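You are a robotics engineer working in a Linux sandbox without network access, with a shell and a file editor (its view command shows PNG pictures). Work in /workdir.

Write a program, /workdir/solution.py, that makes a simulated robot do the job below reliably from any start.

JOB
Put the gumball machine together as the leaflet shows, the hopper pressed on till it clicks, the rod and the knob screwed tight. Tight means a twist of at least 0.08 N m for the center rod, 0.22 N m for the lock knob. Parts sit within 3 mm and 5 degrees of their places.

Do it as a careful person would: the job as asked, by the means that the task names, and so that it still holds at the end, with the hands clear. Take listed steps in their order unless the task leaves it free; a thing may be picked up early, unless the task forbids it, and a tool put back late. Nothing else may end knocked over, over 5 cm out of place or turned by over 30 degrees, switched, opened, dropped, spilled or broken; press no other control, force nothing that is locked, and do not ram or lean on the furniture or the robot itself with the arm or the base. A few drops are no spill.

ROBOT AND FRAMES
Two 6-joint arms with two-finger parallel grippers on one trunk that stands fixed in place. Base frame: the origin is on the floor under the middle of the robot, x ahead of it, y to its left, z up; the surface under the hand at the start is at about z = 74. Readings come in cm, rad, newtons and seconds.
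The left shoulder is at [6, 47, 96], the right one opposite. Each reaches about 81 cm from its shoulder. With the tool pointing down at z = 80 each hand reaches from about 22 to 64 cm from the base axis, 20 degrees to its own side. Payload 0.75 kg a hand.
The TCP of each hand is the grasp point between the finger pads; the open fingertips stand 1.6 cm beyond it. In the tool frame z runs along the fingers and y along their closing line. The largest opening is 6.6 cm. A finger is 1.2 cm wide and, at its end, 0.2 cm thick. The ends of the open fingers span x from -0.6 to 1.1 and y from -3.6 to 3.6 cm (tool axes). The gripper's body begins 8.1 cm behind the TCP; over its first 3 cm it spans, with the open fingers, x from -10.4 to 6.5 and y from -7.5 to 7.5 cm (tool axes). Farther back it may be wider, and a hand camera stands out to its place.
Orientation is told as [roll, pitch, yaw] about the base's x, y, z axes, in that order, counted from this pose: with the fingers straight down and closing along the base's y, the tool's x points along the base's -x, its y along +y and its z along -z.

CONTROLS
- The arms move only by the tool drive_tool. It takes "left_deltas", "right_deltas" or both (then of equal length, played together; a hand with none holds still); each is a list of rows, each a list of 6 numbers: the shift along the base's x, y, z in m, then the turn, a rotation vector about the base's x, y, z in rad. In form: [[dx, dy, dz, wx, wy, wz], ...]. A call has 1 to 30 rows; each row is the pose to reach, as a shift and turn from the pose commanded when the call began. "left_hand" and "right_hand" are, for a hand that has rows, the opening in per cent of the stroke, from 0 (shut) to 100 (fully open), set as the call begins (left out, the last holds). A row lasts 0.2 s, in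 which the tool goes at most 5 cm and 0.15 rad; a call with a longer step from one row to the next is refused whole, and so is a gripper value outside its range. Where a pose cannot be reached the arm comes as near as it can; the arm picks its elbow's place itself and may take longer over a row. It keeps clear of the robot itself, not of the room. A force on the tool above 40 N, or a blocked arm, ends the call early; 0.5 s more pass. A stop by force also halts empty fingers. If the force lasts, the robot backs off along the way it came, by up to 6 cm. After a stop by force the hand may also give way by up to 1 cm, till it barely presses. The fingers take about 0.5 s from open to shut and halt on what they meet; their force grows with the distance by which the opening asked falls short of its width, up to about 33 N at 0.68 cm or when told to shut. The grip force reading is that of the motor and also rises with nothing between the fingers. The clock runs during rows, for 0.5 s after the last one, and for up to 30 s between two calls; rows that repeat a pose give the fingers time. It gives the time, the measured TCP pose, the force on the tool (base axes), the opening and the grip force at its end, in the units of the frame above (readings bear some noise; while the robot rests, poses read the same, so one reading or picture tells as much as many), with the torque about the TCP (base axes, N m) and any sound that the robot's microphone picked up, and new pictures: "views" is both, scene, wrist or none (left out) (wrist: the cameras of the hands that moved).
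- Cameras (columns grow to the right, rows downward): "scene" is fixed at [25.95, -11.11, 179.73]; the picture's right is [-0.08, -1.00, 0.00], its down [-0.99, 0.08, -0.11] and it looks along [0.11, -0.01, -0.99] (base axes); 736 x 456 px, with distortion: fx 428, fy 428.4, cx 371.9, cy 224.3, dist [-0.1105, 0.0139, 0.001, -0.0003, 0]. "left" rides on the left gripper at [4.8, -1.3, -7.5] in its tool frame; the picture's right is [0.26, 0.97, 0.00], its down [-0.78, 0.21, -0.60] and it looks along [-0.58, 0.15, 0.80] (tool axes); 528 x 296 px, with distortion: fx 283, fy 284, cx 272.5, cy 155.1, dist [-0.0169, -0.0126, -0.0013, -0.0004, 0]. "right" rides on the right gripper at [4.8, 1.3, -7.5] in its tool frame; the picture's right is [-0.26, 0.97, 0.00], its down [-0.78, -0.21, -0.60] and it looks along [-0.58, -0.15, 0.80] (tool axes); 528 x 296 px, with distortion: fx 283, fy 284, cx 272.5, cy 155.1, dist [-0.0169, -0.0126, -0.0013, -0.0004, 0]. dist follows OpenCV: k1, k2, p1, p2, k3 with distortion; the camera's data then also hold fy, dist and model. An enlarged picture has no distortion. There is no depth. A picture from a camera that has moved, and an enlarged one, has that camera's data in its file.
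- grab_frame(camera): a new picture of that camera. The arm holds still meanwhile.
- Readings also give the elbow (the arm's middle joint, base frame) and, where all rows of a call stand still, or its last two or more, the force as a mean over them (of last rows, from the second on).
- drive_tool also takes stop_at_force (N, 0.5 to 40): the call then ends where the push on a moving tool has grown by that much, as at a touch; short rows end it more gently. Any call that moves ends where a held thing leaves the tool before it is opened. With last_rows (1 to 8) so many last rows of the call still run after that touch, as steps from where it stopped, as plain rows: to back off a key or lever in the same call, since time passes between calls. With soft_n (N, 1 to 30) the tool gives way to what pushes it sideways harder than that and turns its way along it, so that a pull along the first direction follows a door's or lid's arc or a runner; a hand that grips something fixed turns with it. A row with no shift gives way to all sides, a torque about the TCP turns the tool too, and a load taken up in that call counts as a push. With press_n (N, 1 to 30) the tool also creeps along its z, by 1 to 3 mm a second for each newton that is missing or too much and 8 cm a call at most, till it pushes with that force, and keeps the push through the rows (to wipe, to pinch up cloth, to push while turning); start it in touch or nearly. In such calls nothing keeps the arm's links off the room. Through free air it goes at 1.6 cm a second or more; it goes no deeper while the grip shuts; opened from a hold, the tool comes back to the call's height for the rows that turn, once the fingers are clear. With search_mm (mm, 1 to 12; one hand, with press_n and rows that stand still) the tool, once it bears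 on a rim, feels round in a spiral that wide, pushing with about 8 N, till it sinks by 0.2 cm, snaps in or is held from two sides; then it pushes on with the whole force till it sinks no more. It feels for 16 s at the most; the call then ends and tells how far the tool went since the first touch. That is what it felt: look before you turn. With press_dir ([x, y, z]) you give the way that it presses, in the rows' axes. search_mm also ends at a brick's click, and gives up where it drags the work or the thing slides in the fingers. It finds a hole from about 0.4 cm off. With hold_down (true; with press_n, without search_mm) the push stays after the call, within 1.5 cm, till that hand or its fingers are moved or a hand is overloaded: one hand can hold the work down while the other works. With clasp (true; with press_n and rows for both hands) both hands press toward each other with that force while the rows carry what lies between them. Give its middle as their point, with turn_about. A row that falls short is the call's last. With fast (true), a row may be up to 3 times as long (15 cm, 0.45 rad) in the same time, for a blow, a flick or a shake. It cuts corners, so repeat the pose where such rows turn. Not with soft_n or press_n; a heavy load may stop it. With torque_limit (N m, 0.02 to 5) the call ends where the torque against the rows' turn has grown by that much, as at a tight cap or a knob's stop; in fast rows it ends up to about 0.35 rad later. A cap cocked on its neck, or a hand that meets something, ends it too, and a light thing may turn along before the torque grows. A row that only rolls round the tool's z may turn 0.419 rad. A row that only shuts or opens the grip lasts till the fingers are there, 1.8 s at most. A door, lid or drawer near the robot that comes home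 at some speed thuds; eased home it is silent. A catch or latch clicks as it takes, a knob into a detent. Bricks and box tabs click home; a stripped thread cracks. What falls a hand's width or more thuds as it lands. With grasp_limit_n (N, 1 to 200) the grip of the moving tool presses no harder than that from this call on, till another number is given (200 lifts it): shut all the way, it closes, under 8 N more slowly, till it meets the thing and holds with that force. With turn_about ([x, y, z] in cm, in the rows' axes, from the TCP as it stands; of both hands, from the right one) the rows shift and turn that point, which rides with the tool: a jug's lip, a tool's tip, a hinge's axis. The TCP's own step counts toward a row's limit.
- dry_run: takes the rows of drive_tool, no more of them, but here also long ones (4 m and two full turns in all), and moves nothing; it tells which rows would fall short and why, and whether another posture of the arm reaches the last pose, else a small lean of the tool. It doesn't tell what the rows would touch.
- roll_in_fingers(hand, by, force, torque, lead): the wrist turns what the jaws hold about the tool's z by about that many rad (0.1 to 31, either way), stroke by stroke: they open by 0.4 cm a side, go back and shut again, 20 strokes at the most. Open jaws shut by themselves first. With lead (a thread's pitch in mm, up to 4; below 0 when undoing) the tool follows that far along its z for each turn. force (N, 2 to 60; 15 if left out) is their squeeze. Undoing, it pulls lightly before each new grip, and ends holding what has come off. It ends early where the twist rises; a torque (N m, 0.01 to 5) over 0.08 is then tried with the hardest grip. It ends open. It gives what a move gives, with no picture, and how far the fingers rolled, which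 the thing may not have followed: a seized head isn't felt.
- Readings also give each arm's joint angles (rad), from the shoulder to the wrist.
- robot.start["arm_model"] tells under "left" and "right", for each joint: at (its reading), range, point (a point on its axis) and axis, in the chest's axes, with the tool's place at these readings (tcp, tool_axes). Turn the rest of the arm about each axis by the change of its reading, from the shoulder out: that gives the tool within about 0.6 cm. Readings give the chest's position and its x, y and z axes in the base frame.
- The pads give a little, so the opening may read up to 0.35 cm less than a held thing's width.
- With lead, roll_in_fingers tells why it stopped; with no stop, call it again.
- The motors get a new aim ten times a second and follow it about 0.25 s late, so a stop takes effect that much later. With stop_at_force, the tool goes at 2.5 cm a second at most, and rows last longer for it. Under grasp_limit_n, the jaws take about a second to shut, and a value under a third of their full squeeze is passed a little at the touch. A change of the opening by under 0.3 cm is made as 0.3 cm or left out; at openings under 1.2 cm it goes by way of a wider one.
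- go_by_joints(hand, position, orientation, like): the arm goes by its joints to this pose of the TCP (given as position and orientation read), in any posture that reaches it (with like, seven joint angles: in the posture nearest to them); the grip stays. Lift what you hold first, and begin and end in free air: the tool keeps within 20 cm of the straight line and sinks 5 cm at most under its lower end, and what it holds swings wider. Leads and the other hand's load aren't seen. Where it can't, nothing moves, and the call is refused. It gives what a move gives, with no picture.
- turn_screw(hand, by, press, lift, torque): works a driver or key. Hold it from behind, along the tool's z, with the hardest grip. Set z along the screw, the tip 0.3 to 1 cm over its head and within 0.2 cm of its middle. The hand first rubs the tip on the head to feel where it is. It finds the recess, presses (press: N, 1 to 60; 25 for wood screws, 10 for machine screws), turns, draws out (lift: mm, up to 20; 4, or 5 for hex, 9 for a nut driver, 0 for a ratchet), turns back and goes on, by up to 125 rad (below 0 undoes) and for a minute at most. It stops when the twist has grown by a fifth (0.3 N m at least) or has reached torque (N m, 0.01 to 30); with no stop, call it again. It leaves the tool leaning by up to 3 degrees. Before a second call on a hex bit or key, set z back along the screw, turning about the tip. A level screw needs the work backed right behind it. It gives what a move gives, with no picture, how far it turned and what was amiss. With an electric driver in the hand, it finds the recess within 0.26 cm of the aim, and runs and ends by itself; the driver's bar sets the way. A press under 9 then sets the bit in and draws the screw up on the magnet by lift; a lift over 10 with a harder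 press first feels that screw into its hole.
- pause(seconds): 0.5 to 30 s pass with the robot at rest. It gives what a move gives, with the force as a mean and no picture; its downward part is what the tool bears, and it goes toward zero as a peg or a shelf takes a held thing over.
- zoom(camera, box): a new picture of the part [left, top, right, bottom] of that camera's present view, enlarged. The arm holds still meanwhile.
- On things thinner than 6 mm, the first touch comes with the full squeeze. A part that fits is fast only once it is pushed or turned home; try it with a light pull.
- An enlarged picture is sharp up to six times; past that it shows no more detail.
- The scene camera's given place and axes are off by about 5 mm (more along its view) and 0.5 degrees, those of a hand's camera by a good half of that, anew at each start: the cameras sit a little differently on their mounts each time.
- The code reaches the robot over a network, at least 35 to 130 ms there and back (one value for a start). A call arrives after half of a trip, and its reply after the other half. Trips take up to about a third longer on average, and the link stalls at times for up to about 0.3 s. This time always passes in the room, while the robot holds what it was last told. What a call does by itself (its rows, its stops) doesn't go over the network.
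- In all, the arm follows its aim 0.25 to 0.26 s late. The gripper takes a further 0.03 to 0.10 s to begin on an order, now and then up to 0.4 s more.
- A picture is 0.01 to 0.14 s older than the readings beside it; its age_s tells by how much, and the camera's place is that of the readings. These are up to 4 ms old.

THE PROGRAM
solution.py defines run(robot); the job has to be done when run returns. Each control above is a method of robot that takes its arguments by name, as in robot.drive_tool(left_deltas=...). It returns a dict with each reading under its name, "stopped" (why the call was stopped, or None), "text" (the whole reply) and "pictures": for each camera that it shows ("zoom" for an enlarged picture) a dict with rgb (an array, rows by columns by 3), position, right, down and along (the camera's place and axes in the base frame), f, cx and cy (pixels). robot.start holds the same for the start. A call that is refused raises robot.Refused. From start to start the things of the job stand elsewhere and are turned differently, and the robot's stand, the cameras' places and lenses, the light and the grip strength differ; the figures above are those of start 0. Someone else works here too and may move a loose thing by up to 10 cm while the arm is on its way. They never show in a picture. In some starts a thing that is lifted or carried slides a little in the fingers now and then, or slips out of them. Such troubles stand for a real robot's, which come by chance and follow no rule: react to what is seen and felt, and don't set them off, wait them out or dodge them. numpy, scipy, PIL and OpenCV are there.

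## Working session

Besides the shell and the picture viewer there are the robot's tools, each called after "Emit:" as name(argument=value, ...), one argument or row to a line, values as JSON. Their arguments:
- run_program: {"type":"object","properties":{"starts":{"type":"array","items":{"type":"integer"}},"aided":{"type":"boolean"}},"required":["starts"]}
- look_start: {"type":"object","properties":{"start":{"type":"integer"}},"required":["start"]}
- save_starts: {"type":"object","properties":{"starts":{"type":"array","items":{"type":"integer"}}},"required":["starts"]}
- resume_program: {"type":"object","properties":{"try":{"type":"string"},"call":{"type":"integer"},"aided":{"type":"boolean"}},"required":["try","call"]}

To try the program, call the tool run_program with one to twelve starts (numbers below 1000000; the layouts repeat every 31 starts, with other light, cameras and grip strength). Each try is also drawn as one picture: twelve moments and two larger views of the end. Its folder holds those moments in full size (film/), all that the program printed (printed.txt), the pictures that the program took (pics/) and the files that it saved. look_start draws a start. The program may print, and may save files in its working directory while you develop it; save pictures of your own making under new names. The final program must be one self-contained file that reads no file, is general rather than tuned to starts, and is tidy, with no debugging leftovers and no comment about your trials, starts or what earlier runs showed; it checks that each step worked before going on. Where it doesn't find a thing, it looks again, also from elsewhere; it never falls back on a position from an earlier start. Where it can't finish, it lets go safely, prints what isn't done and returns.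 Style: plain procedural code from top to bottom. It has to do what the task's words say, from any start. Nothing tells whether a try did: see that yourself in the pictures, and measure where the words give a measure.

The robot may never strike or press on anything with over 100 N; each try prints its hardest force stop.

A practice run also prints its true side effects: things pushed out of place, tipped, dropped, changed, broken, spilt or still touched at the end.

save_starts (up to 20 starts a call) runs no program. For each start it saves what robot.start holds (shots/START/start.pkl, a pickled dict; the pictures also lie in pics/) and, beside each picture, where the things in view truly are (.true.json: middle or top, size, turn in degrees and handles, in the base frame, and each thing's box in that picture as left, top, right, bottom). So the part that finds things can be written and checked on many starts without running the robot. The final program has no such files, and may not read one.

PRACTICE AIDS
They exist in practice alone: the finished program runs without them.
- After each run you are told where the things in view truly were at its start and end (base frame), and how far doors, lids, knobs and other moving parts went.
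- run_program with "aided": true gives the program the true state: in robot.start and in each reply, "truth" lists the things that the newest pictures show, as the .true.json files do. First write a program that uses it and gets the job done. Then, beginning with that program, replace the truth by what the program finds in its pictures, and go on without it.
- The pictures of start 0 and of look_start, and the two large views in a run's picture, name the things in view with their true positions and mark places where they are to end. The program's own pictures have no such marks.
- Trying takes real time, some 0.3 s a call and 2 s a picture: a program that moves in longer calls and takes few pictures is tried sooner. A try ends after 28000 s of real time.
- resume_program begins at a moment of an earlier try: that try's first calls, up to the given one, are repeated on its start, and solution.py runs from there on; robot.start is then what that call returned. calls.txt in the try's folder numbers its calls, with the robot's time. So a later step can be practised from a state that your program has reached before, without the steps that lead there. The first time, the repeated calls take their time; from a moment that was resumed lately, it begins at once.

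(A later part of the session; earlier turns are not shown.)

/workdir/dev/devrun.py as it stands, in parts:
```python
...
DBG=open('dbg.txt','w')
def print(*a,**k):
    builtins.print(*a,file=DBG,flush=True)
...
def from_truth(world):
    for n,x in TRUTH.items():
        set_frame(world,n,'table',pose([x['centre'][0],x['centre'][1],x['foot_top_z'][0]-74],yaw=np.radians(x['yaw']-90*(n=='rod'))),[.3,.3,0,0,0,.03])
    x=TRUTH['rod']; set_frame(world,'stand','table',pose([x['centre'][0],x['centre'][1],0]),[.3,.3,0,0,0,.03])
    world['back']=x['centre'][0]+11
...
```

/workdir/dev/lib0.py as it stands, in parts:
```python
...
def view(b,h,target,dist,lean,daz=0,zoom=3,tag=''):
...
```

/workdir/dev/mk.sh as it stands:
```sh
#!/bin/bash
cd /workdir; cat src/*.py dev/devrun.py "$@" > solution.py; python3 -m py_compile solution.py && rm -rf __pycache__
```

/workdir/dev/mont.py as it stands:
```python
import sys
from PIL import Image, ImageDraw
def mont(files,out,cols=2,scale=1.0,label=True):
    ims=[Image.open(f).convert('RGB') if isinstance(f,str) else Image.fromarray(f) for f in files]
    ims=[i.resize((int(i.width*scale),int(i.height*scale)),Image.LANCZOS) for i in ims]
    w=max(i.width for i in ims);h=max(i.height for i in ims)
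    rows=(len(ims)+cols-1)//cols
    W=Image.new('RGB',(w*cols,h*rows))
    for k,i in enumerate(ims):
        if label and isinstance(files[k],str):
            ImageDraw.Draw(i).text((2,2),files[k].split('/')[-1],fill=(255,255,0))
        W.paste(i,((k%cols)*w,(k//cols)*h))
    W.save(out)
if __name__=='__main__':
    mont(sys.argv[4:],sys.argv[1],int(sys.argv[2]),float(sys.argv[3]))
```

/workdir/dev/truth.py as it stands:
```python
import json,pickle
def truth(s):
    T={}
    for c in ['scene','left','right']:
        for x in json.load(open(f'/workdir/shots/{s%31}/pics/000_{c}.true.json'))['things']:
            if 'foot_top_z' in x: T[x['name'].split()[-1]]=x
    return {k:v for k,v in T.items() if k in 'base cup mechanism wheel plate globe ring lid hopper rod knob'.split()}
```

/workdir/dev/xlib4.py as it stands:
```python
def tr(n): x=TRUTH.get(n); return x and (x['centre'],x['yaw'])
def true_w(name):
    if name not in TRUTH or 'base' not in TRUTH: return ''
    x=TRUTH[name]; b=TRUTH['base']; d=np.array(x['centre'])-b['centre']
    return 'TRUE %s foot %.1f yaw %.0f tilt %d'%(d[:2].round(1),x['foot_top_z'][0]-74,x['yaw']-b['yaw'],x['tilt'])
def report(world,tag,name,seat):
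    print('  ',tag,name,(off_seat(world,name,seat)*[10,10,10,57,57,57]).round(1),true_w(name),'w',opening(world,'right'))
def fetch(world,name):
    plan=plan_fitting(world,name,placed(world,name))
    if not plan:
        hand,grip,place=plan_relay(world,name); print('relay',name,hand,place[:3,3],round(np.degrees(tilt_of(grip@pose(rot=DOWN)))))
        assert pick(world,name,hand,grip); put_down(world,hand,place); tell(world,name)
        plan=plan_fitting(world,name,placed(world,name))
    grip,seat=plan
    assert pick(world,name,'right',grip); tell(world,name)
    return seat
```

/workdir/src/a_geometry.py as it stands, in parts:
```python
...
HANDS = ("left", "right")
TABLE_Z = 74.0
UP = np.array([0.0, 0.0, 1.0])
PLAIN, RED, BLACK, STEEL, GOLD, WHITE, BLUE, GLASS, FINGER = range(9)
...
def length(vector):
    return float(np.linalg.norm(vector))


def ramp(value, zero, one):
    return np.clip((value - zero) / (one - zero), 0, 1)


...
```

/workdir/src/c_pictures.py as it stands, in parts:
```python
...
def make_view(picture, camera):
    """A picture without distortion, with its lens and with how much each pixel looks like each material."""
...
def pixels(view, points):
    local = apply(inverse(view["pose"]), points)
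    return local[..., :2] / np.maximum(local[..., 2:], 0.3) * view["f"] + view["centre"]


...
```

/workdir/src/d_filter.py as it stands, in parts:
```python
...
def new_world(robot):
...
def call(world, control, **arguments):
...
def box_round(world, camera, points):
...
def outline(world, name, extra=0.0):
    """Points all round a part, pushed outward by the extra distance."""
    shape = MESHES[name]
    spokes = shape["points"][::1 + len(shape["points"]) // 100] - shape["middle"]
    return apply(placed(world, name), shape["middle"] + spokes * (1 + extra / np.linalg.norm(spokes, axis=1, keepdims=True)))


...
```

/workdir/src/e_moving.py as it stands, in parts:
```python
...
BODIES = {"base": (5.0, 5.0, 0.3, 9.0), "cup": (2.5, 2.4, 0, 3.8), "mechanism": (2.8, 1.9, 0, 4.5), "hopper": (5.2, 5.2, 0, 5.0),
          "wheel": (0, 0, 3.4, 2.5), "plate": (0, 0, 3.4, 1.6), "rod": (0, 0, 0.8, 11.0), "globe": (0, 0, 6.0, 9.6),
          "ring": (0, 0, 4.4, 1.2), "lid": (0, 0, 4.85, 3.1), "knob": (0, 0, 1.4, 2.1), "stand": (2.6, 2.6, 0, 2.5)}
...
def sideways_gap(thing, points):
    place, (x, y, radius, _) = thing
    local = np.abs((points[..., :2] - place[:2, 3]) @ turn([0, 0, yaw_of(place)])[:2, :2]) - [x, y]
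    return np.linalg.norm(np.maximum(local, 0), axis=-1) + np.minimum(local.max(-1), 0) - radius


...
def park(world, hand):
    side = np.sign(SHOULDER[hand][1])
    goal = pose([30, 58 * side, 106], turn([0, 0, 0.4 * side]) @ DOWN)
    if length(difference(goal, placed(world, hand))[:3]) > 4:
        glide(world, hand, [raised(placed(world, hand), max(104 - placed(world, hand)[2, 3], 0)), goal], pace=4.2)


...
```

View /workdir/start0/pics/000_scene.png

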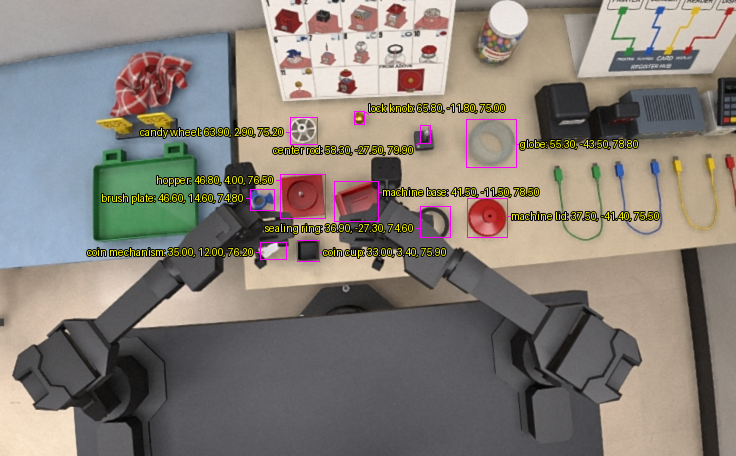

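```bash
cd /workdir; cat > dev/x15.py <<'EOF'
def main(robot):
    world=new_world(robot)
    for h in HANDS: park(world,h)
    out={}
    rep=call(world,'grab_frame',camera='scene'); out['full']=rep['pictures']['scene']; out['truth']=dict(TRUTH)
    corners=np.mgrid[20:76:2j,-57:37:2j,74:75].reshape(3,-1).T
    out['over']=call(world,'zoom',camera='scene',box=box_round(world,'scene',corners))['pictures']['zoom']
    from_truth(world)
    for n in BODIES:
        if n!='stand': out[n]=call(world,'zoom',camera='scene',box=box_round(world,'scene',outline(world,n,3)))['pictures']['zoom']
    out['start']={k:v for k,v in robot.start.items()}; out['reply']={k:v for k,v in world['reply'].items() if k!='pictures'}
    pickle.dump(out,open('over.pkl','wb'))
EOF
dev/mk.sh dev/xlib4.py dev/x15.py
```

```text
(no output)
```

Emit:
run_program(
  starts=[2,4,6,9,11,13,16,19,22,28],
  aided=true,
)

```text
start 2: the program ran to its end; ended at 9 s after 15 calls; force stops 0; side effects: none; picture: runs/039_start2/film.png
truly, at the start (base frame, cm): machine base middle [54.3, -14.5, 78.5], turned -90.0 degrees; coin cup middle [44.9, -1.1, 75.9], turned 34.0 degrees; coin mechanism middle [31.5, 14.3, 76.2], turned 171.0 degrees; candy wheel middle [33.2, -12.0, 75.2], turned 154.0 degrees; brush plate middle [60.6, 4.9, 74.8], turned -38.0 degrees; globe middle [52.4, -46.1, 78.8], turned -19.0 degrees; sealing ring middle [40.2, -28.4, 74.6], turned 140.0 degrees; machine lid middle [37.9, -42.8, 75.5], turned 179.0 degrees; hopper middle [42.9, 12.7, 76.5], turned -172.0 degrees; center rod middle [58.3, -27.5, 79.9], turned 90.0 degrees; lock knob middle [67.0, -19.0, 75.0], turned 130.0 degrees
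truly, at the end (base frame, cm): machine base middle [54.3, -14.5, 78.5], turned -90.0 degrees; coin cup middle [44.9, -1.1, 75.9], turned 34.0 degrees; coin mechanism middle [31.5, 14.3, 76.2], turned 171.0 degrees; candy wheel middle [33.2, -12.0, 75.2], turned 154.0 degrees; brush plate middle [60.6, 4.9, 74.8], turned -38.0 degrees; globe middle [52.4, -46.1, 78.8], turned -19.0 degrees; sealing ring middle [40.2, -28.4, 74.6], turned 140.0 degrees; machine lid middle [37.9, -42.8, 75.5], turned 179.0 degrees; hopper middle [42.9, 12.7, 76.5], turned -172.0 degrees; center rod middle [58.3, -27.5, 79.9], turned 90.0 degrees; lock knob middle [67.0, -19.0, 75.0], turned 130.0 degrees; green lead middle [36.1, -66.5, 74.3]; green plug middle [46.8, -61.3, 74.6], turned -90.0 degrees; green plug middle [46.8, -71.7, 74.6], turned -90.0 degrees; green tray middle [51.6, 44.5, 75.4], turned -90.0 degrees; blue plug middle [46.8, -78.3, 74.6], turned -90.0 degrees

start 4: the program ran to its end; ended at 9 s after 15 calls; force stops 0; side effects: none; picture: runs/039_start4/film.png
truly, at the start (base frame, cm): machine base middle [40.1, -6.5, 78.5], turned -90.0 degrees; coin cup middle [43.9, 18.6, 75.9], turned -11.0 degrees; coin mechanism middle [35.8, 22.6, 76.2], turned 83.0 degrees; candy wheel middle [60.9, 24.3, 75.2], turned 15.0 degrees; brush plate middle [57.2, -2.0, 74.8], turned -161.0 degrees; globe middle [58.2, -36.3, 78.8], turned -154.0 degrees; sealing ring middle [27.2, -18.0, 74.6], turned -87.0 degrees; machine lid middle [34.6, -36.1, 75.5], turned -19.0 degrees; hopper middle [32.6, 10.6, 76.5], turned 112.0 degrees; center rod middle [53.3, -17.5, 79.9], turned 90.0 degrees; lock knob middle [44.2, 7.7, 75.0], turned -59.0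 degrees; gumball machine leaflet middle [77.7, -6.7, 87.3], turned -90.0 degrees
truly, at the end (base frame, cm): machine base middle [40.1, -6.5, 78.5], turned -90.0 degrees; coin cup middle [43.9, 18.6, 75.9], turned -11.0 degrees; coin mechanism middle [35.8, 22.6, 76.2], turned 83.0 degrees; candy wheel middle [60.9, 24.3, 75.2], turned 15.0 degrees; brush plate middle [57.2, -2.0, 74.8], turned -161.0 degrees; globe middle [58.2, -36.3, 78.8], turned -154.0 degrees; sealing ring middle [27.2, -18.0, 74.6], turned -87.0 degrees; machine lid middle [34.6, -36.1, 75.5], turned -19.0 degrees; hopper middle [32.6, 10.6, 76.5], turned 112.0 degrees; center rod middle [53.3, -17.5, 79.9], turned 90.0 degrees; lock knob middle [44.2, 7.7, 75.0], turned -59.0 degrees; green lead middle [31.1, -56.5, 74.3]; green plug middle [41.8, -61.7, 74.6], turned -90.0 degrees; green plug middle [41.8, -51.3, 74.6], turned -90.0 degrees; blue plug middle [41.8, -68.3, 74.6], turned -90.0 degrees; green tray middle [46.6, 54.5, 75.4], turned -90.0 degrees

start 6: the program ran to its end; ended at 9 s after 15 calls; force stops 0; side effects: none; picture: runs/039_start6/film.png
truly, at the start (base frame, cm): machine base middle [45.9, -8.7, 78.5], turned 84.0 degrees; coin cup middle [30.1, -0.3, 75.9], turned -167.0 degrees; coin mechanism middle [30.3, 16.8, 76.2], turned -58.0 degrees; candy wheel middle [55.4, 8.0, 75.2], turned 154.0 degrees; brush plate middle [61.0, 21.1, 74.8], turned 149.0 degrees; globe middle [60.3, -33.1, 78.8], turned 0.0 degrees; sealing ring middle [28.6, -32.6, 74.6], turned 146.0 degrees; machine lid middle [44.4, -35.3, 75.5], turned 75.0 degrees; hopper middle [43.2, 20.4, 76.5], turned -165.0 degrees; center rod middle [58.3, -17.5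, 79.9], turned 90.0 degrees; lock knob middle [38.3, 7.3, 75.0], turned 91.0 degrees
truly, at the end (base frame, cm): machine base middle [45.9, -8.7, 78.5], turned 84.0 degrees; coin cup middle [30.1, -0.3, 75.9], turned -167.0 degrees; coin mechanism middle [30.3, 16.8, 76.2], turned -58.0 degrees; candy wheel middle [55.4, 8.0, 75.2], turned 154.0 degrees; brush plate middle [61.0, 21.1, 74.8], turned 149.0 degrees; globe middle [60.3, -33.1, 78.8], turned 0.0 degrees; sealing ring middle [28.6, -32.6, 74.6], turned 146.0 degrees; machine lid middle [44.4, -35.3, 75.5], turned 75.0 degrees; hopper middle [43.2, 20.4, 76.5], turned -165.0 degrees; center rod middle [58.3, -17.5, 79.9], turned 90.0 degrees; lock knob middle [38.3, 7.3, 75.0], turned 91.0 degrees; green lead middle [36.0, -56.5, 74.3]; green plug middle [46.7, -61.7, 74.6], turned -90.0 degrees; green plug middle [46.7, -51.3, 74.6], turned -90.0 degrees; blue plug middle [46.8, -68.3, 74.6], turned -90.0 degrees; green tray middle [51.6, 54.5, 75.4], turned -90.0 degrees

start 9: the program ran to its end; ended at 8 s after 15 calls; force stops 0; side effects: none; picture: runs/039_start9/film.png
truly, at the start (base frame, cm): machine base middle [46.9, -4.6, 78.5], turned -80.0 degrees; coin cup middle [59.8, -9.1, 75.9], turned -154.0 degrees; coin mechanism middle [33.4, 15.7, 76.2], turned 90.0 degrees; candy wheel middle [49.3, -19.6, 75.2], turned 44.0 degrees; brush plate middle [32.2, 6.8, 74.8], turned 143.0 degrees; globe middle [57.3, -38.6, 78.8], turned 159.0 degrees; sealing ring middle [35.3, -19.4, 74.6], turned -99.0 degrees; machine lid middle [34.9, -32.3, 75.5], turned -160.0 degrees; hopper middle [50.8, 13.9, 76.5], turned -143.0 degrees; center rod middle [58.3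, -17.5, 79.9], turned 90.0 degrees; lock knob middle [29.8, -1.0, 75.0], turned -97.0 degrees; green plug middle [46.7, -51.3, 74.6], turned -90.0 degrees
truly, at the end (base frame, cm): machine base middle [46.9, -4.6, 78.5], turned -80.0 degrees; coin cup middle [59.8, -9.1, 75.9], turned -154.0 degrees; coin mechanism middle [33.4, 15.7, 76.2], turned 90.0 degrees; candy wheel middle [49.3, -19.6, 75.2], turned 44.0 degrees; brush plate middle [32.2, 6.8, 74.8], turned 143.0 degrees; globe middle [57.3, -38.6, 78.8], turned 159.0 degrees; sealing ring middle [35.3, -19.4, 74.6], turned -99.0 degrees; machine lid middle [34.9, -32.3, 75.5], turned -160.0 degrees; hopper middle [50.8, 13.9, 76.5], turned -143.0 degrees; center rod middle [58.3, -17.5, 79.9], turned 90.0 degrees; lock knob middle [29.8, -1.0, 75.0], turned -97.0 degrees; green lead middle [36.0, -56.5, 74.3]; green plug middle [46.7, -61.7, 74.6], turned -90.0 degrees; green plug middle [46.7, -51.3, 74.6], turned -90.0 degrees; blue plug middle [46.8, -68.3, 74.6], turned -90.0 degrees; green tray middle [51.6, 54.5, 75.4], turned -90.0 degrees

start 11: the program ran to its end; ended at 6 s after 15 calls; force stops 0; side effects: none; picture: runs/039_start11/film.png
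truly, at the start (base frame, cm): machine base middle [50.5, 14.8, 78.5], turned -102.0 degrees; coin cup middle [51.2, -2.6, 75.9], turned 115.0 degrees; coin mechanism middle [42.3, 0.6, 76.2], turned -80.0 degrees; candy wheel middle [27.7, 7.1, 75.2], turned 23.0 degrees; brush plate middle [51.1, 30.0, 74.8], turned -34.0 degrees; globe middle [58.4, -27.7, 78.8], turned -49.0 degrees; sealing ring middle [30.1, -14.4, 74.6], turned 129.0 degrees; machine lid middle [35.6, -33.4, 75.5], turned 22.0 degrees; hopper middle [34.7, 22.9, 76.5], turned 6.0 degrees; center rod middle [58.3, -7.5, 79.9], turned 90.0 degrees; lock knob middle [39.0, 9.1, 75.0], turned -87.0 degrees; blue plug middle [46.8, -58.3, 74.6], turned -90.0 degrees; green plug middle [46.7, -51.7, 74.6], turned -90.0 degrees; green lead middle [36.0, -46.5, 74.3]; green plug middle [46.7, -41.3, 74.6], turned -90.0 degrees
truly, at the end (base frame, cm): machine base middle [50.5, 14.8, 78.5], turned -102.0 degrees; coin cup middle [51.2, -2.6, 75.9], turned 115.0 degrees; coin mechanism middle [42.3, 0.6, 76.2], turned -80.0 degrees; candy wheel middle [27.7, 7.1, 75.2], turned 23.0 degrees; brush plate middle [51.1, 30.0, 74.8], turned -34.0 degrees; globe middle [58.4, -27.7, 78.8], turned -49.0 degrees; sealing ring middle [30.1, -14.4, 74.6], turned 129.0 degrees; machine lid middle [35.6, -33.4, 75.5], turned 22.0 degrees; hopper middle [34.7, 22.9, 76.5], turned 6.0 degrees; center rod middle [58.3, -7.5, 79.9], turned 90.0 degrees; lock knob middle [39.0, 9.1, 75.0], turned -87.0 degrees; green lead middle [36.0, -46.5, 74.3]; blue plug middle [46.8, -58.3, 74.6], turned -90.0 degrees; green plug middle [46.7, -51.7, 74.6], turned -90.0 degrees; green tray middle [51.6, 64.5, 75.4],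 turned -90.0 degrees; green plug middle [46.7, -41.3, 74.6], turned -90.0 degrees

start 13: the program ran to its end; ended at 8 s after 15 calls; force stops 0; side effects: none; picture: runs/039_start13/film.png
truly, at the start (base frame, cm): machine base middle [53.2, -13.6, 78.5], turned -86.0 degrees; coin cup middle [50.1, 13.5, 75.9], turned 56.0 degrees; coin mechanism middle [30.6, 13.9, 76.2], turned 9.0 degrees; candy wheel middle [35.8, -10.1, 75.2], turned 79.0 degrees; brush plate middle [52.5, 3.9, 74.8], turned -111.0 degrees; globe middle [51.2, -46.5, 78.8], turned -148.0 degrees; sealing ring middle [26.2, -22.9, 74.6], turned -44.0 degrees; machine lid middle [33.8, -38.0, 75.5], turned 124.0 degrees; hopper middle [36.2, 2.9, 76.5], turned 163.0 degrees; center rod middle [53.3, -27.5, 79.9], turned 90.0 degrees; lock knob middle [36.6, -22.9, 75.0], turned 148.0 degrees; green plug middle [41.7, -61.3, 74.6], turned -90.0 degrees
truly, at the end (base frame, cm): machine base middle [53.2, -13.6, 78.5], turned -86.0 degrees; coin cup middle [50.1, 13.5, 75.9], turned 56.0 degrees; coin mechanism middle [30.6, 13.9, 76.2], turned 9.0 degrees; candy wheel middle [35.8, -10.1, 75.2], turned 79.0 degrees; brush plate middle [52.5, 3.9, 74.8], turned -111.0 degrees; globe middle [51.2, -46.5, 78.8], turned -148.0 degrees; sealing ring middle [26.2, -22.9, 74.6], turned -44.0 degrees; machine lid middle [33.8, -38.0, 75.5], turned 124.0 degrees; hopper middle [36.2, 2.9, 76.5], turned 163.0 degrees; center rod middle [53.3, -27.5, 79.9], turned 90.0 degrees; lock knob middle [36.6, -22.9, 75.0], turned 148.0 degrees; green lead middle [31.0, -66.5, 74.3]; green plug middle [41.7, -61.3, 74.6], turned -90.0 degrees; green plug middle [41.7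, -71.7, 74.6], turned -90.0 degrees; green tray middle [46.6, 44.5, 75.4], turned -90.0 degrees; blue plug middle [41.8, -78.3, 74.6], turned -90.0 degrees

start 16: the program ran to its end; ended at 7 s after 15 calls; force stops 0; side effects: none; picture: runs/039_start16/film.png
truly, at the start (base frame, cm): machine base middle [45.1, 5.5, 78.5], turned 111.0 degrees; coin cup middle [63.1, 10.4, 75.9], turned -146.0 degrees; coin mechanism middle [31.7, 25.8, 76.2], turned 110.0 degrees; candy wheel middle [61.4, -0.7, 75.2], turned -82.0 degrees; brush plate middle [64.8, 25.1, 74.8], turned 65.0 degrees; globe middle [63.8, -23.8, 78.8], turned -61.0 degrees; sealing ring middle [37.3, -16.0, 74.6], turned 21.0 degrees; machine lid middle [38.4, -33.8, 75.5], turned 19.0 degrees; hopper middle [46.0, 23.3, 76.5], turned 63.0 degrees; center rod middle [58.3, -12.5, 79.9], turned 90.0 degrees; lock knob middle [28.4, 4.6, 75.0], turned -46.0 degrees; blue plug middle [46.8, -63.3, 74.6], turned -90.0 degrees; green plug middle [46.8, -56.7, 74.6], turned -90.0 degrees; green lead middle [36.1, -51.5, 74.3]; green plug middle [46.8, -46.3, 74.6], turned -90.0 degrees
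truly, at the end (base frame, cm): machine base middle [45.1, 5.5, 78.5], turned 111.0 degrees; coin cup middle [63.1, 10.4, 75.9], turned -146.0 degrees; coin mechanism middle [31.7, 25.8, 76.2], turned 110.0 degrees; candy wheel middle [61.4, -0.7, 75.2], turned -82.0 degrees; brush plate middle [64.8, 25.1, 74.8], turned 65.0 degrees; globe middle [63.8, -23.8, 78.8], turned -61.0 degrees; sealing ring middle [37.3, -16.0, 74.6], turned 21.0 degrees; machine lid middle [38.4, -33.8, 75.5], turned 19.0 degrees; hopper middle [46.0, 23.3, 76.5], turned 63.0 degrees; center rod middle [58.3, -12.5, 79.9], turned 90.0 degrees; lock knob middle [28.4, 4.6, 75.0], turned -46.0 degrees; green lead middle [36.1, -51.5, 74.3]; green plug middle [46.8, -56.7, 74.6], turned -90.0 degrees; blue plug middle [46.8, -63.3, 74.6], turned -90.0 degrees; green plug middle [46.8, -46.3, 74.6], turned -90.0 degrees; green tray middle [51.6, 59.5, 75.4], turned -90.0 degrees

start 19: the program ran to its end; ended at 9 s after 15 calls; force stops 0; side effects: none; picture: runs/039_start19/film.png
truly, at the start (base frame, cm): machine base middle [46.7, -10.5, 78.5], turned 173.0 degrees; coin cup middle [31.7, -0.7, 75.9], turned 87.0 degrees; coin mechanism middle [31.8, -12.7, 76.2], turned 98.0 degrees; candy wheel middle [64.7, 8.1, 75.2], turned 70.0 degrees; brush plate middle [62.8, -8.8, 74.8], turned -133.0 degrees; globe middle [62.8, -38.7, 78.8], turned 70.0 degrees; sealing ring middle [31.3, -24.2, 74.6], turned -134.0 degrees; machine lid middle [40.6, -37.9, 75.5], turned -70.0 degrees; hopper middle [46.4, 8.2, 76.5], turned -110.0 degrees; center rod middle [58.3, -22.5, 79.9], turned 90.0 degrees; lock knob middle [45.1, -27.5, 75.0], turned -102.0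 degrees
truly, at the end (base frame, cm): machine base middle [46.7, -10.5, 78.5], turned 173.0 degrees; coin cup middle [31.7, -0.7, 75.9], turned 87.0 degrees; coin mechanism middle [31.8, -12.7, 76.2], turned 98.0 degrees; candy wheel middle [64.7, 8.1, 75.2], turned 70.0 degrees; brush plate middle [62.8, -8.8, 74.8], turned -133.0 degrees; globe middle [62.8, -38.7, 78.8], turned 70.0 degrees; sealing ring middle [31.3, -24.2, 74.6], turned -134.0 degrees; machine lid middle [40.6, -37.9, 75.5], turned -70.0 degrees; hopper middle [46.4, 8.2, 76.5], turned -110.0 degrees; center rod middle [58.3, -22.5, 79.9], turned 90.0 degrees; lock knob middle [45.1, -27.5, 75.0], turned -102.0 degrees; green lead middle [36.0, -61.5, 74.3]; green plug middle [46.7, -56.3, 74.6], turned -90.0 degrees; green plug middle [46.7, -66.7, 74.6], turned -90.0 degrees; blue plug middle [46.8, -73.3, 74.6], turned -90.0 degrees; green tray middle [51.6, 49.5, 75.4], turned -90.0 degrees

start 22: the program ran to its end; ended at 9 s after 15 calls; force stops 0; side effects: none; picture: runs/039_start22/film.png
truly, at the start (base frame, cm): machine base middle [42.6, -1.5, 78.5], turned -89.0 degrees; coin cup middle [29.3, 15.1, 75.9], turned 105.0 degrees; coin mechanism middle [33.9, 22.9, 76.2], turned -72.0 degrees; candy wheel middle [56.7, -8.7, 75.2], turned 54.0 degrees; brush plate middle [63.7, 19.9, 74.8], turned 48.0 degrees; globe middle [55.0, -32.8, 78.8], turned 93.0 degrees; sealing ring middle [27.8, -9.2, 74.6], turned 19.0 degrees; machine lid middle [32.0, -31.8, 75.5], turned -137.0 degrees; hopper middle [46.7, 16.5, 76.5], turned -92.0 degrees; center rod middle [53.3, -17.5, 79.9], turned 90.0 degrees; lock knob middle [31.1, 4.6, 75.0], turned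 -159.0 degrees; green tray middle [46.6, 54.5, 75.4], turned -90.0 degrees; price flag middle [63.8, 49.0, 78.8], turned -90.0 degrees
truly, at the end (base frame, cm): machine base middle [42.6, -1.5, 78.5], turned -89.0 degrees; coin cup middle [29.3, 15.1, 75.9], turned 105.0 degrees; coin mechanism middle [33.9, 22.9, 76.2], turned -72.0 degrees; candy wheel middle [56.7, -8.7, 75.2], turned 54.0 degrees; brush plate middle [63.7, 19.9, 74.8], turned 48.0 degrees; globe middle [55.0, -32.8, 78.8], turned 93.0 degrees; sealing ring middle [27.8, -9.2, 74.6], turned 19.0 degrees; machine lid middle [32.0, -31.8, 75.5], turned -137.0 degrees; hopper middle [46.7, 16.5, 76.5], turned -92.0 degrees; center rod middle [53.3, -17.5, 79.9], turned 90.0 degrees; lock knob middle [31.1, 4.6, 75.0], turned -159.0 degrees; green lead middle [31.0, -56.5, 74.3]; green plug middle [41.7, -61.7, 74.6], turned -90.0 degrees; green plug middle [41.7, -51.3, 74.6], turned -90.0 degrees; blue plug middle [41.8, -68.3, 74.6], turned -90.0 degrees; green tray middle [46.6, 54.5, 75.4], turned -90.0 degrees

start 28: the program ran to its end; ended at 8 s after 15 calls; force stops 0; side effects: none; picture: runs/039_start28/film.png
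truly, at the start (base frame, cm): machine base middle [50.3, 1.1, 78.5], turned -96.0 degrees; coin cup middle [46.1, 28.8, 75.9], turned 5.0 degrees; coin mechanism middle [33.5, 28.6, 76.2], turned -112.0 degrees; candy wheel middle [61.2, 24.2, 75.2], turned -74.0 degrees; brush plate middle [49.5, 18.5, 74.8], turned -29.0 degrees; globe middle [55.9, -32.2, 78.8], turned 178.0 degrees; sealing ring middle [34.4, -0.3, 74.6], turned 101.0 degrees; machine lid middle [37.9, -32.6, 75.5], turned 26.0 degrees; hopper middle [29.1, 16.3, 76.5], turned -177.0 degrees; center rod middle [53.3, -12.5, 79.9], turned 90.0 degrees; lock knob middle [61.1, -5.7, 75.0], turned -119.0 degrees; price flag middle [63.8, 54.0, 78.8], turned -90.0 degrees; green tray middle [46.6, 59.5, 75.4], turned -90.0 degrees; gumball machine leaflet middle [75.6, -3.9, 87.3], turned -92.0 degrees
truly, at the end (base frame, cm): machine base middle [50.3, 1.1, 78.5], turned -96.0 degrees; coin cup middle [46.1, 28.8, 75.9], turned 5.0 degrees; coin mechanism middle [33.5, 28.6, 76.2], turned -112.0 degrees; candy wheel middle [61.2, 24.2, 75.2], turned -74.0 degrees; brush plate middle [49.5, 18.5, 74.8], turned -29.0 degrees; globe middle [55.9, -32.2, 78.8], turned 178.0 degrees; sealing ring middle [34.4, -0.3, 74.6], turned 101.0 degrees; machine lid middle [37.9, -32.6, 75.5], turned 26.0 degrees; hopper middle [29.1, 16.3, 76.5], turned -177.0 degrees; center rod middle [53.3, -12.5, 79.9], turned 90.0 degrees; lock knob middle [61.1, -5.7, 75.0], turned -119.0 degrees; green lead middle [31.0, -51.5, 74.3]; green plug middle [41.7, -56.7, 74.6], turned -90.0 degrees; blue plug middle [41.8, -63.3, 74.6], turned -90.0 degrees; green plug middle [41.7, -46.3, 74.6], turned -90.0 degrees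; green tray middle [46.6, 59.5, 75.4], turned -90.0 degrees
```

```bash
cd /workdir; cat > /tmp/m.py <<'EOF'
from load import *
ims=[pickle.load(open(f'/workdir/runs/039_start{s}/over.pkl','rb'))['over']['rgb'] for s in (2,4,11,16,22,28)]
print(ims[0].shape)
mont(ims,'/tmp/a.png',2,1)
EOF
dev/py /tmp/m.py
```

```text
(454, 736, 3)
```

View /tmp/a.png

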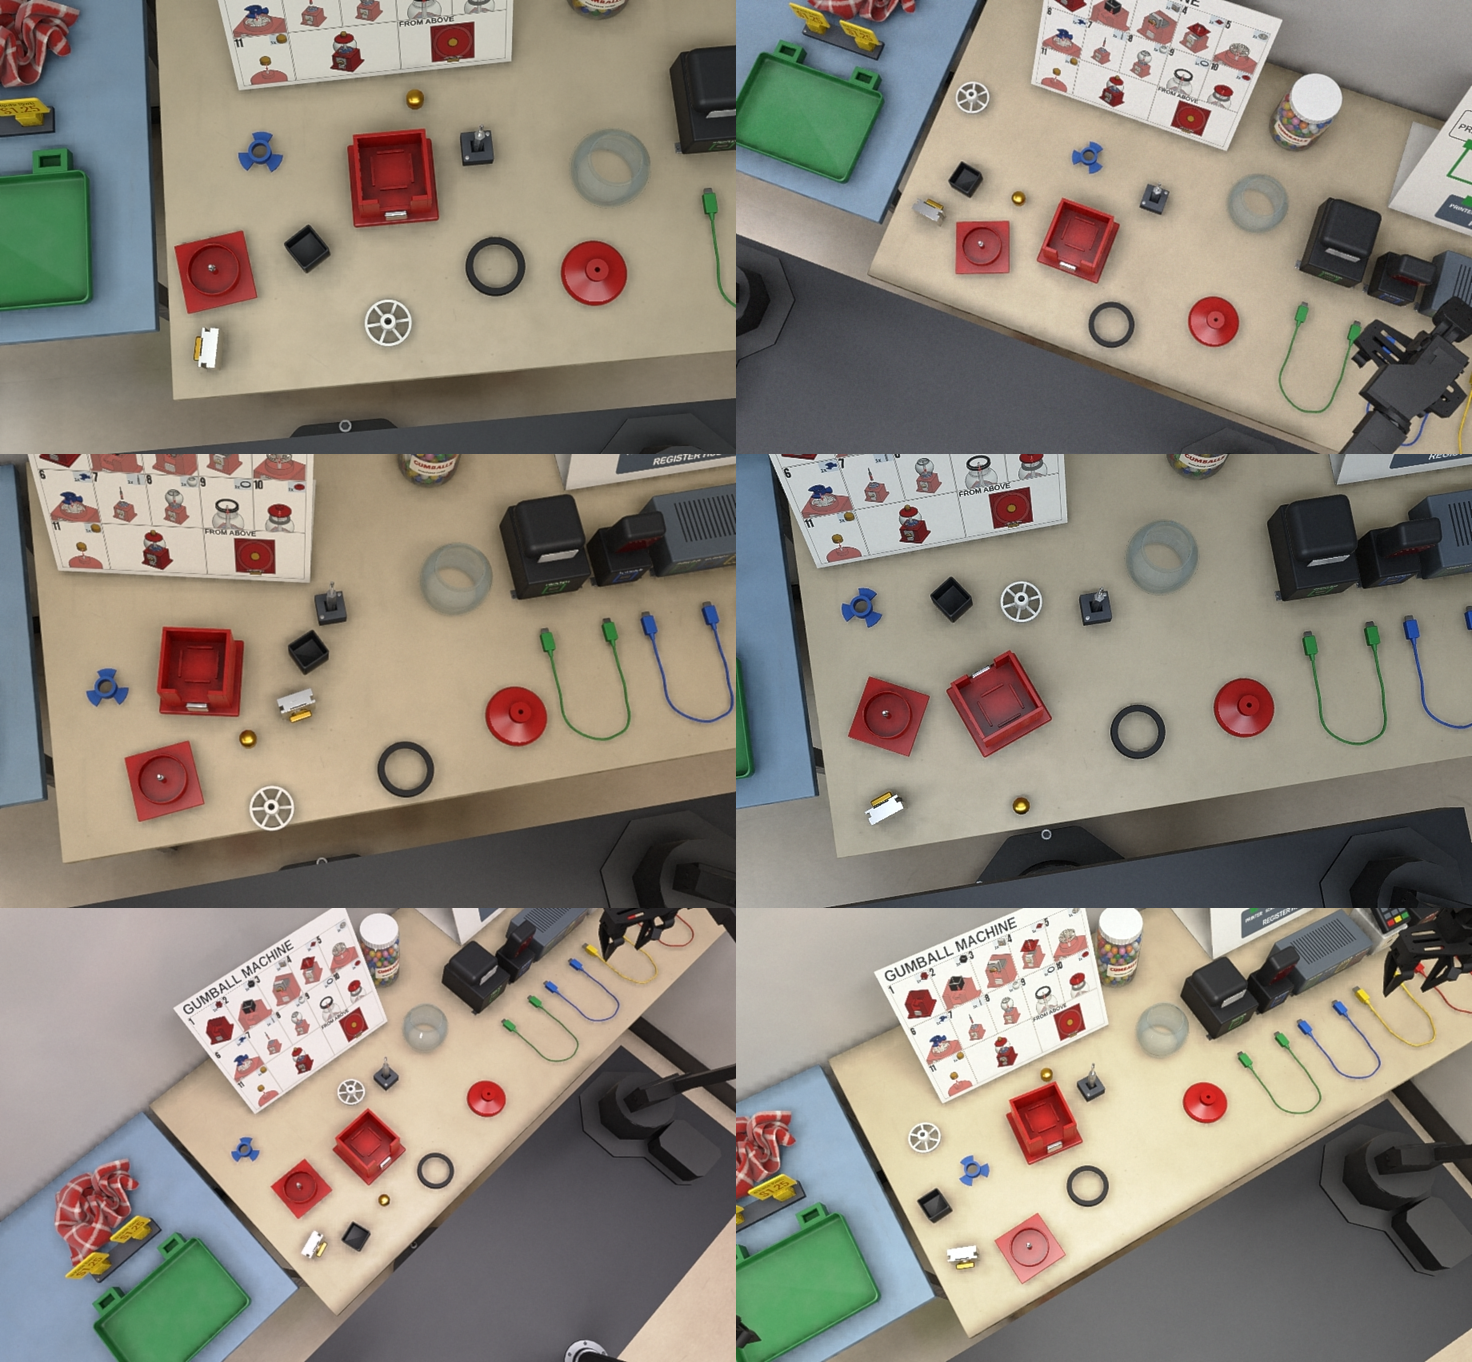

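```bash
cd /workdir; cat > src/d_finding.py <<'EOF'
# ---------------------------------------------------------------- finding the parts on the table

CELL = 0.25
GRID = np.mgrid[16:80:CELL, -62:42:CELL, TABLE_Z:TABLE_Z + 1][..., 0].transpose(1, 2, 0)
# For each part as seen from above: its material, the height and the two radii at which that shows, and after
# how many degrees of turn it looks the same.
SIGNS = {"base": (RED, 5, 0, 6.2, 360), "lid": (RED, 1, 0, 4.8, 0), "hopper": (RED, 1.1, 0, 5.6, 90), "ring": (BLACK, 1, 3.3, 4.4, 0),
         "plate": (BLUE, 0.5, 1.2, 3.2, 120), "knob": (GOLD, 1.2, 0, 1.3, 0), "globe": (GLASS, 5, 3.8, 5.8, 0),
         "cup": (BLACK, 2.5, 0, 2.7, 180), "stand": (BLACK, 1.8, 1.2, 2.8, 90), "wheel": (WHITE, 0.9, 0, 3.4, 60),
         "mechanism": (STEEL, 2.5, 0, 2.3, 360)}


def from_above(view, layer, height):
    uv = pixels(view, GRID + UP * height).astype(np.float32)
    return cv2.remap(layer, uv[..., 0], uv[..., 1], cv2.INTER_LINEAR)


def bare_table(view):
    """How much each pixel looks like the table's top."""
    shade = np.log(view["image"] + 8)
    table = np.median(from_above(view, shade, 0)[48:184, 100:310], axis=(0, 1))
    for allowed in (1.6, 1.0):
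        off = shade - table
        bright = off.mean(2)
        bare = (ramp(np.linalg.norm(off - bright[..., None], axis=2) / allowed, 0.07, 0.035)
                * ramp(bright / allowed, -0.35, -0.2) * ramp(bright / allowed, 0.18, 0.1)).astype(np.float32)
        weight = cv2.GaussianBlur(bare, (0, 0), 25)[..., None]
        table = (cv2.GaussianBlur(shade * bare[..., None], (0, 0), 25) + 0.05 * table) / (weight + 0.05)
    return bare


def ring_mean(layer, inner, outer):
    reach = int(outer / CELL) + 1
    radii = np.hypot(*np.mgrid[-reach:reach + 1, -reach:reach + 1]) * CELL
    kernel = ((radii >= inner) & (radii <= outer)).astype(np.float32)
    return cv2.filter2D(layer, -1, kernel / kernel.sum(), borderType=cv2.BORDER_CONSTANT)


def likely_spots(view, bare, name, taken):
    """Places where the table shows a patch of a part's size and colour, the likeliest first."""
    material, height, inner, outer, _ = SIGNS[name]
    looks = view["looks"][material] if material in (RED, BLACK, BLUE, GOLD) else 1 - view["looks"][[RED, BLACK, BLUE]].max(0)
    patch, around = from_above(view, looks * (1 - bare), height), from_above(view, bare, height)
    score = (ring_mean(patch, inner, outer) - ring_mean(patch, outer + 0.6, outer + 1.8)) * (0.3 + ring_mean(around, outer + 1, outer + 3))
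    for thing in taken:
        score[sideways_gap(thing, GRID) < 0.6 * outer] = 0
    spots = []
    while score.max() > 0.15 and len(spots) < 4:
        spots.append(GRID.reshape(-1, 3)[score.argmax()])
        print("   spot", name, spots[-1], score.max().round(2))  # DBG
        score[np.linalg.norm(GRID - spots[-1], axis=2) < outer + 2] = 0
    return spots
EOF
cat > dev/fd.py <<'EOF'
from load import *
import builtins
STARTS=(2,4,6,9,11,13,16,19,22,28)
def data(s): return pickle.load(open(f'/workdir/runs/039_start{s}/over.pkl','rb'))
def tpos(D,n): x=D['truth']['rod' if n=='stand' else n]; return np.array(x['centre'][:2])
EOF
cat > /tmp/m.py <<'EOF'
from fd import *
import load
ims=[]
for s in STARTS:
    D=data(s); v=make_view(D['over'],'scene'); bare=bare_table(v); line=''
    if s in(2,4,22,28): ims.append(np.repeat((from_above(v,bare,0)[::-1,::-1,None]*255).astype(np.uint8),3,2))
    for n in SIGNS:
        sc=[]; load.print=lambda *a:sc.append(a[-1])
        sp=likely_spots(v,bare,n,[]); d=[length(p[:2]-tpos(D,n)) for p in sp]
        k=int(np.argmin(d)) if d else -1
        line+=' %s %s'%(n[:4],'MISS' if k<0 or d[k]>3 else '%d/%d %.1f s%.2f'%(k,len(sp),d[k],sc[k]))
    builtins.print(s,line)
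mont(ims,'/tmp/a.png',2,1.3)
EOF
dev/py /tmp/m.py
```

```text
2  base 2/4 1.0 s0.69 lid 0/4 1.1 s1.29 hopp 1/4 1.8 s0.96 ring 0/4 1.3 s1.26 plat 0/1 1.2 s0.74 knob 0/4 1.6 s1.25 glob 0/4 1.3 s0.94 cup 0/4 1.5 s1.25 stan 1/4 1.5 s1.06 whee 0/4 1.4 s1.04 mech 0/4 1.9 s0.88
4  base 2/4 1.9 s0.65 lid 0/4 0.9 s1.29 hopp 0/4 0.4 s1.03 ring 0/4 0.8 s1.20 plat 0/1 0.8 s0.74 knob 0/4 0.6 s1.17 glob 0/4 1.3 s1.20 cup 0/4 0.4 s1.23 stan 1/4 0.7 s0.84 whee 0/4 0.4 s1.06 mech 0/4 0.5 s0.93
6  base 2/4 0.7 s0.58 lid 0/4 0.7 s1.29 hopp 0/4 0.8 s1.01 ring 0/4 0.9 s0.70 plat 0/1 0.8 s0.75 knob 0/4 1.0 s0.90 glob 0/4 1.0 s1.19 cup 0/4 0.9 s1.19 stan 3/4 0.5 s0.39 whee 0/4 0.9 s1.26 mech 0/4 1.2 s1.06
9  base 2/4 0.9 s0.68 lid 0/4 1.2 s1.27 hopp 0/4 1.3 s1.03 ring 0/4 1.1 s1.11 plat 0/1 1.5 s0.58 knob 0/4 1.4 s0.94 glob 0/4 1.0 s1.10 cup 0/4 1.2 s1.17 stan 1/4 0.5 s0.58 whee 0/4 1.2 s1.21 mech 0/4 2.0 s1.04
11  base 2/4 1.5 s0.57 lid 0/4 0.1 s1.28 hopp 0/4 0.2 s1.01 ring 0/4 0.4 s1.06 plat 0/2 0.4 s0.73 knob 0/4 0.3 s1.21 glob 0/4 0.7 s1.07 cup 0/4 0.4 s1.20 stan 1/4 0.3 s1.08 whee 1/4 0.5 s0.70 mech 0/4 0.6 s1.07
13  base 2/4 0.5 s0.66 lid 0/4 0.9 s1.28 hopp 0/4 0.5 s1.03 ring 0/4 0.6 s1.17 plat 0/1 0.5 s0.71 knob 0/4 0.7 s1.24 glob 0/4 0.7 s0.81 cup 0/4 0.7 s1.18 stan 1/4 0.9 s1.07 whee 0/4 0.6 s0.91 mech 0/4 0.5 s0.90
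16  base 2/4 0.8 s0.66 lid 0/4 1.4 s1.28 hopp 0/4 1.4 s1.02 ring 0/4 1.2 s1.27 plat 0/3 1.6 s0.79 knob 0/4 1.2 s1.03 glob 0/4 1.4 s0.91 cup 0/4 1.4 s1.17 stan 1/4 1.4 s0.97 whee 0/4 1.5 s0.78 mech 0/4 1.3 s0.97
19  base 2/4 1.8 s0.51 lid 0/4 2.5 s1.30 hopp 1/4 2.0 s1.02 ring 0/4 2.2 s1.17 plat 0/1 2.5 s0.76 knob 0/4 2.4 s1.23 glob 0/4 2.5 s1.10 cup 0/4 1.9 s1.28 stan 1/4 2.5 s1.15 whee 0/4 2.4 s0.99 mech 0/4 2.2 s1.03
22  base 2/4 1.6 s0.52 lid 0/4 0.1 s1.29 hopp 1/4 0.3 s0.99 ring 0/4 0.2 s1.06 plat 0/1 0.1 s0.70 knob 1/3 0.2 s0.76 glob 0/4 0.7 s1.16 cup 0/4 0.2 s1.22 stan 1/4 0.4 s0.88 whee 0/4 0.3 s1.24 mech 0/4 0.6 s1.16
28  base 2/4 2.4 s0.57 lid 0/4 1.9 s1.28 hopp 1/4 1.4 s0.93 ring 0/4 1.4 s1.04 plat 0/2 1.6 s0.66 knob 2/4 1.5 s0.92 glob 0/4 1.8 s0.75 cup 0/4 1.3 s1.19 stan 1/4 2.0 s0.76 whee 0/4 1.3 s1.25 mech 0/4 1.2 s1.15
```

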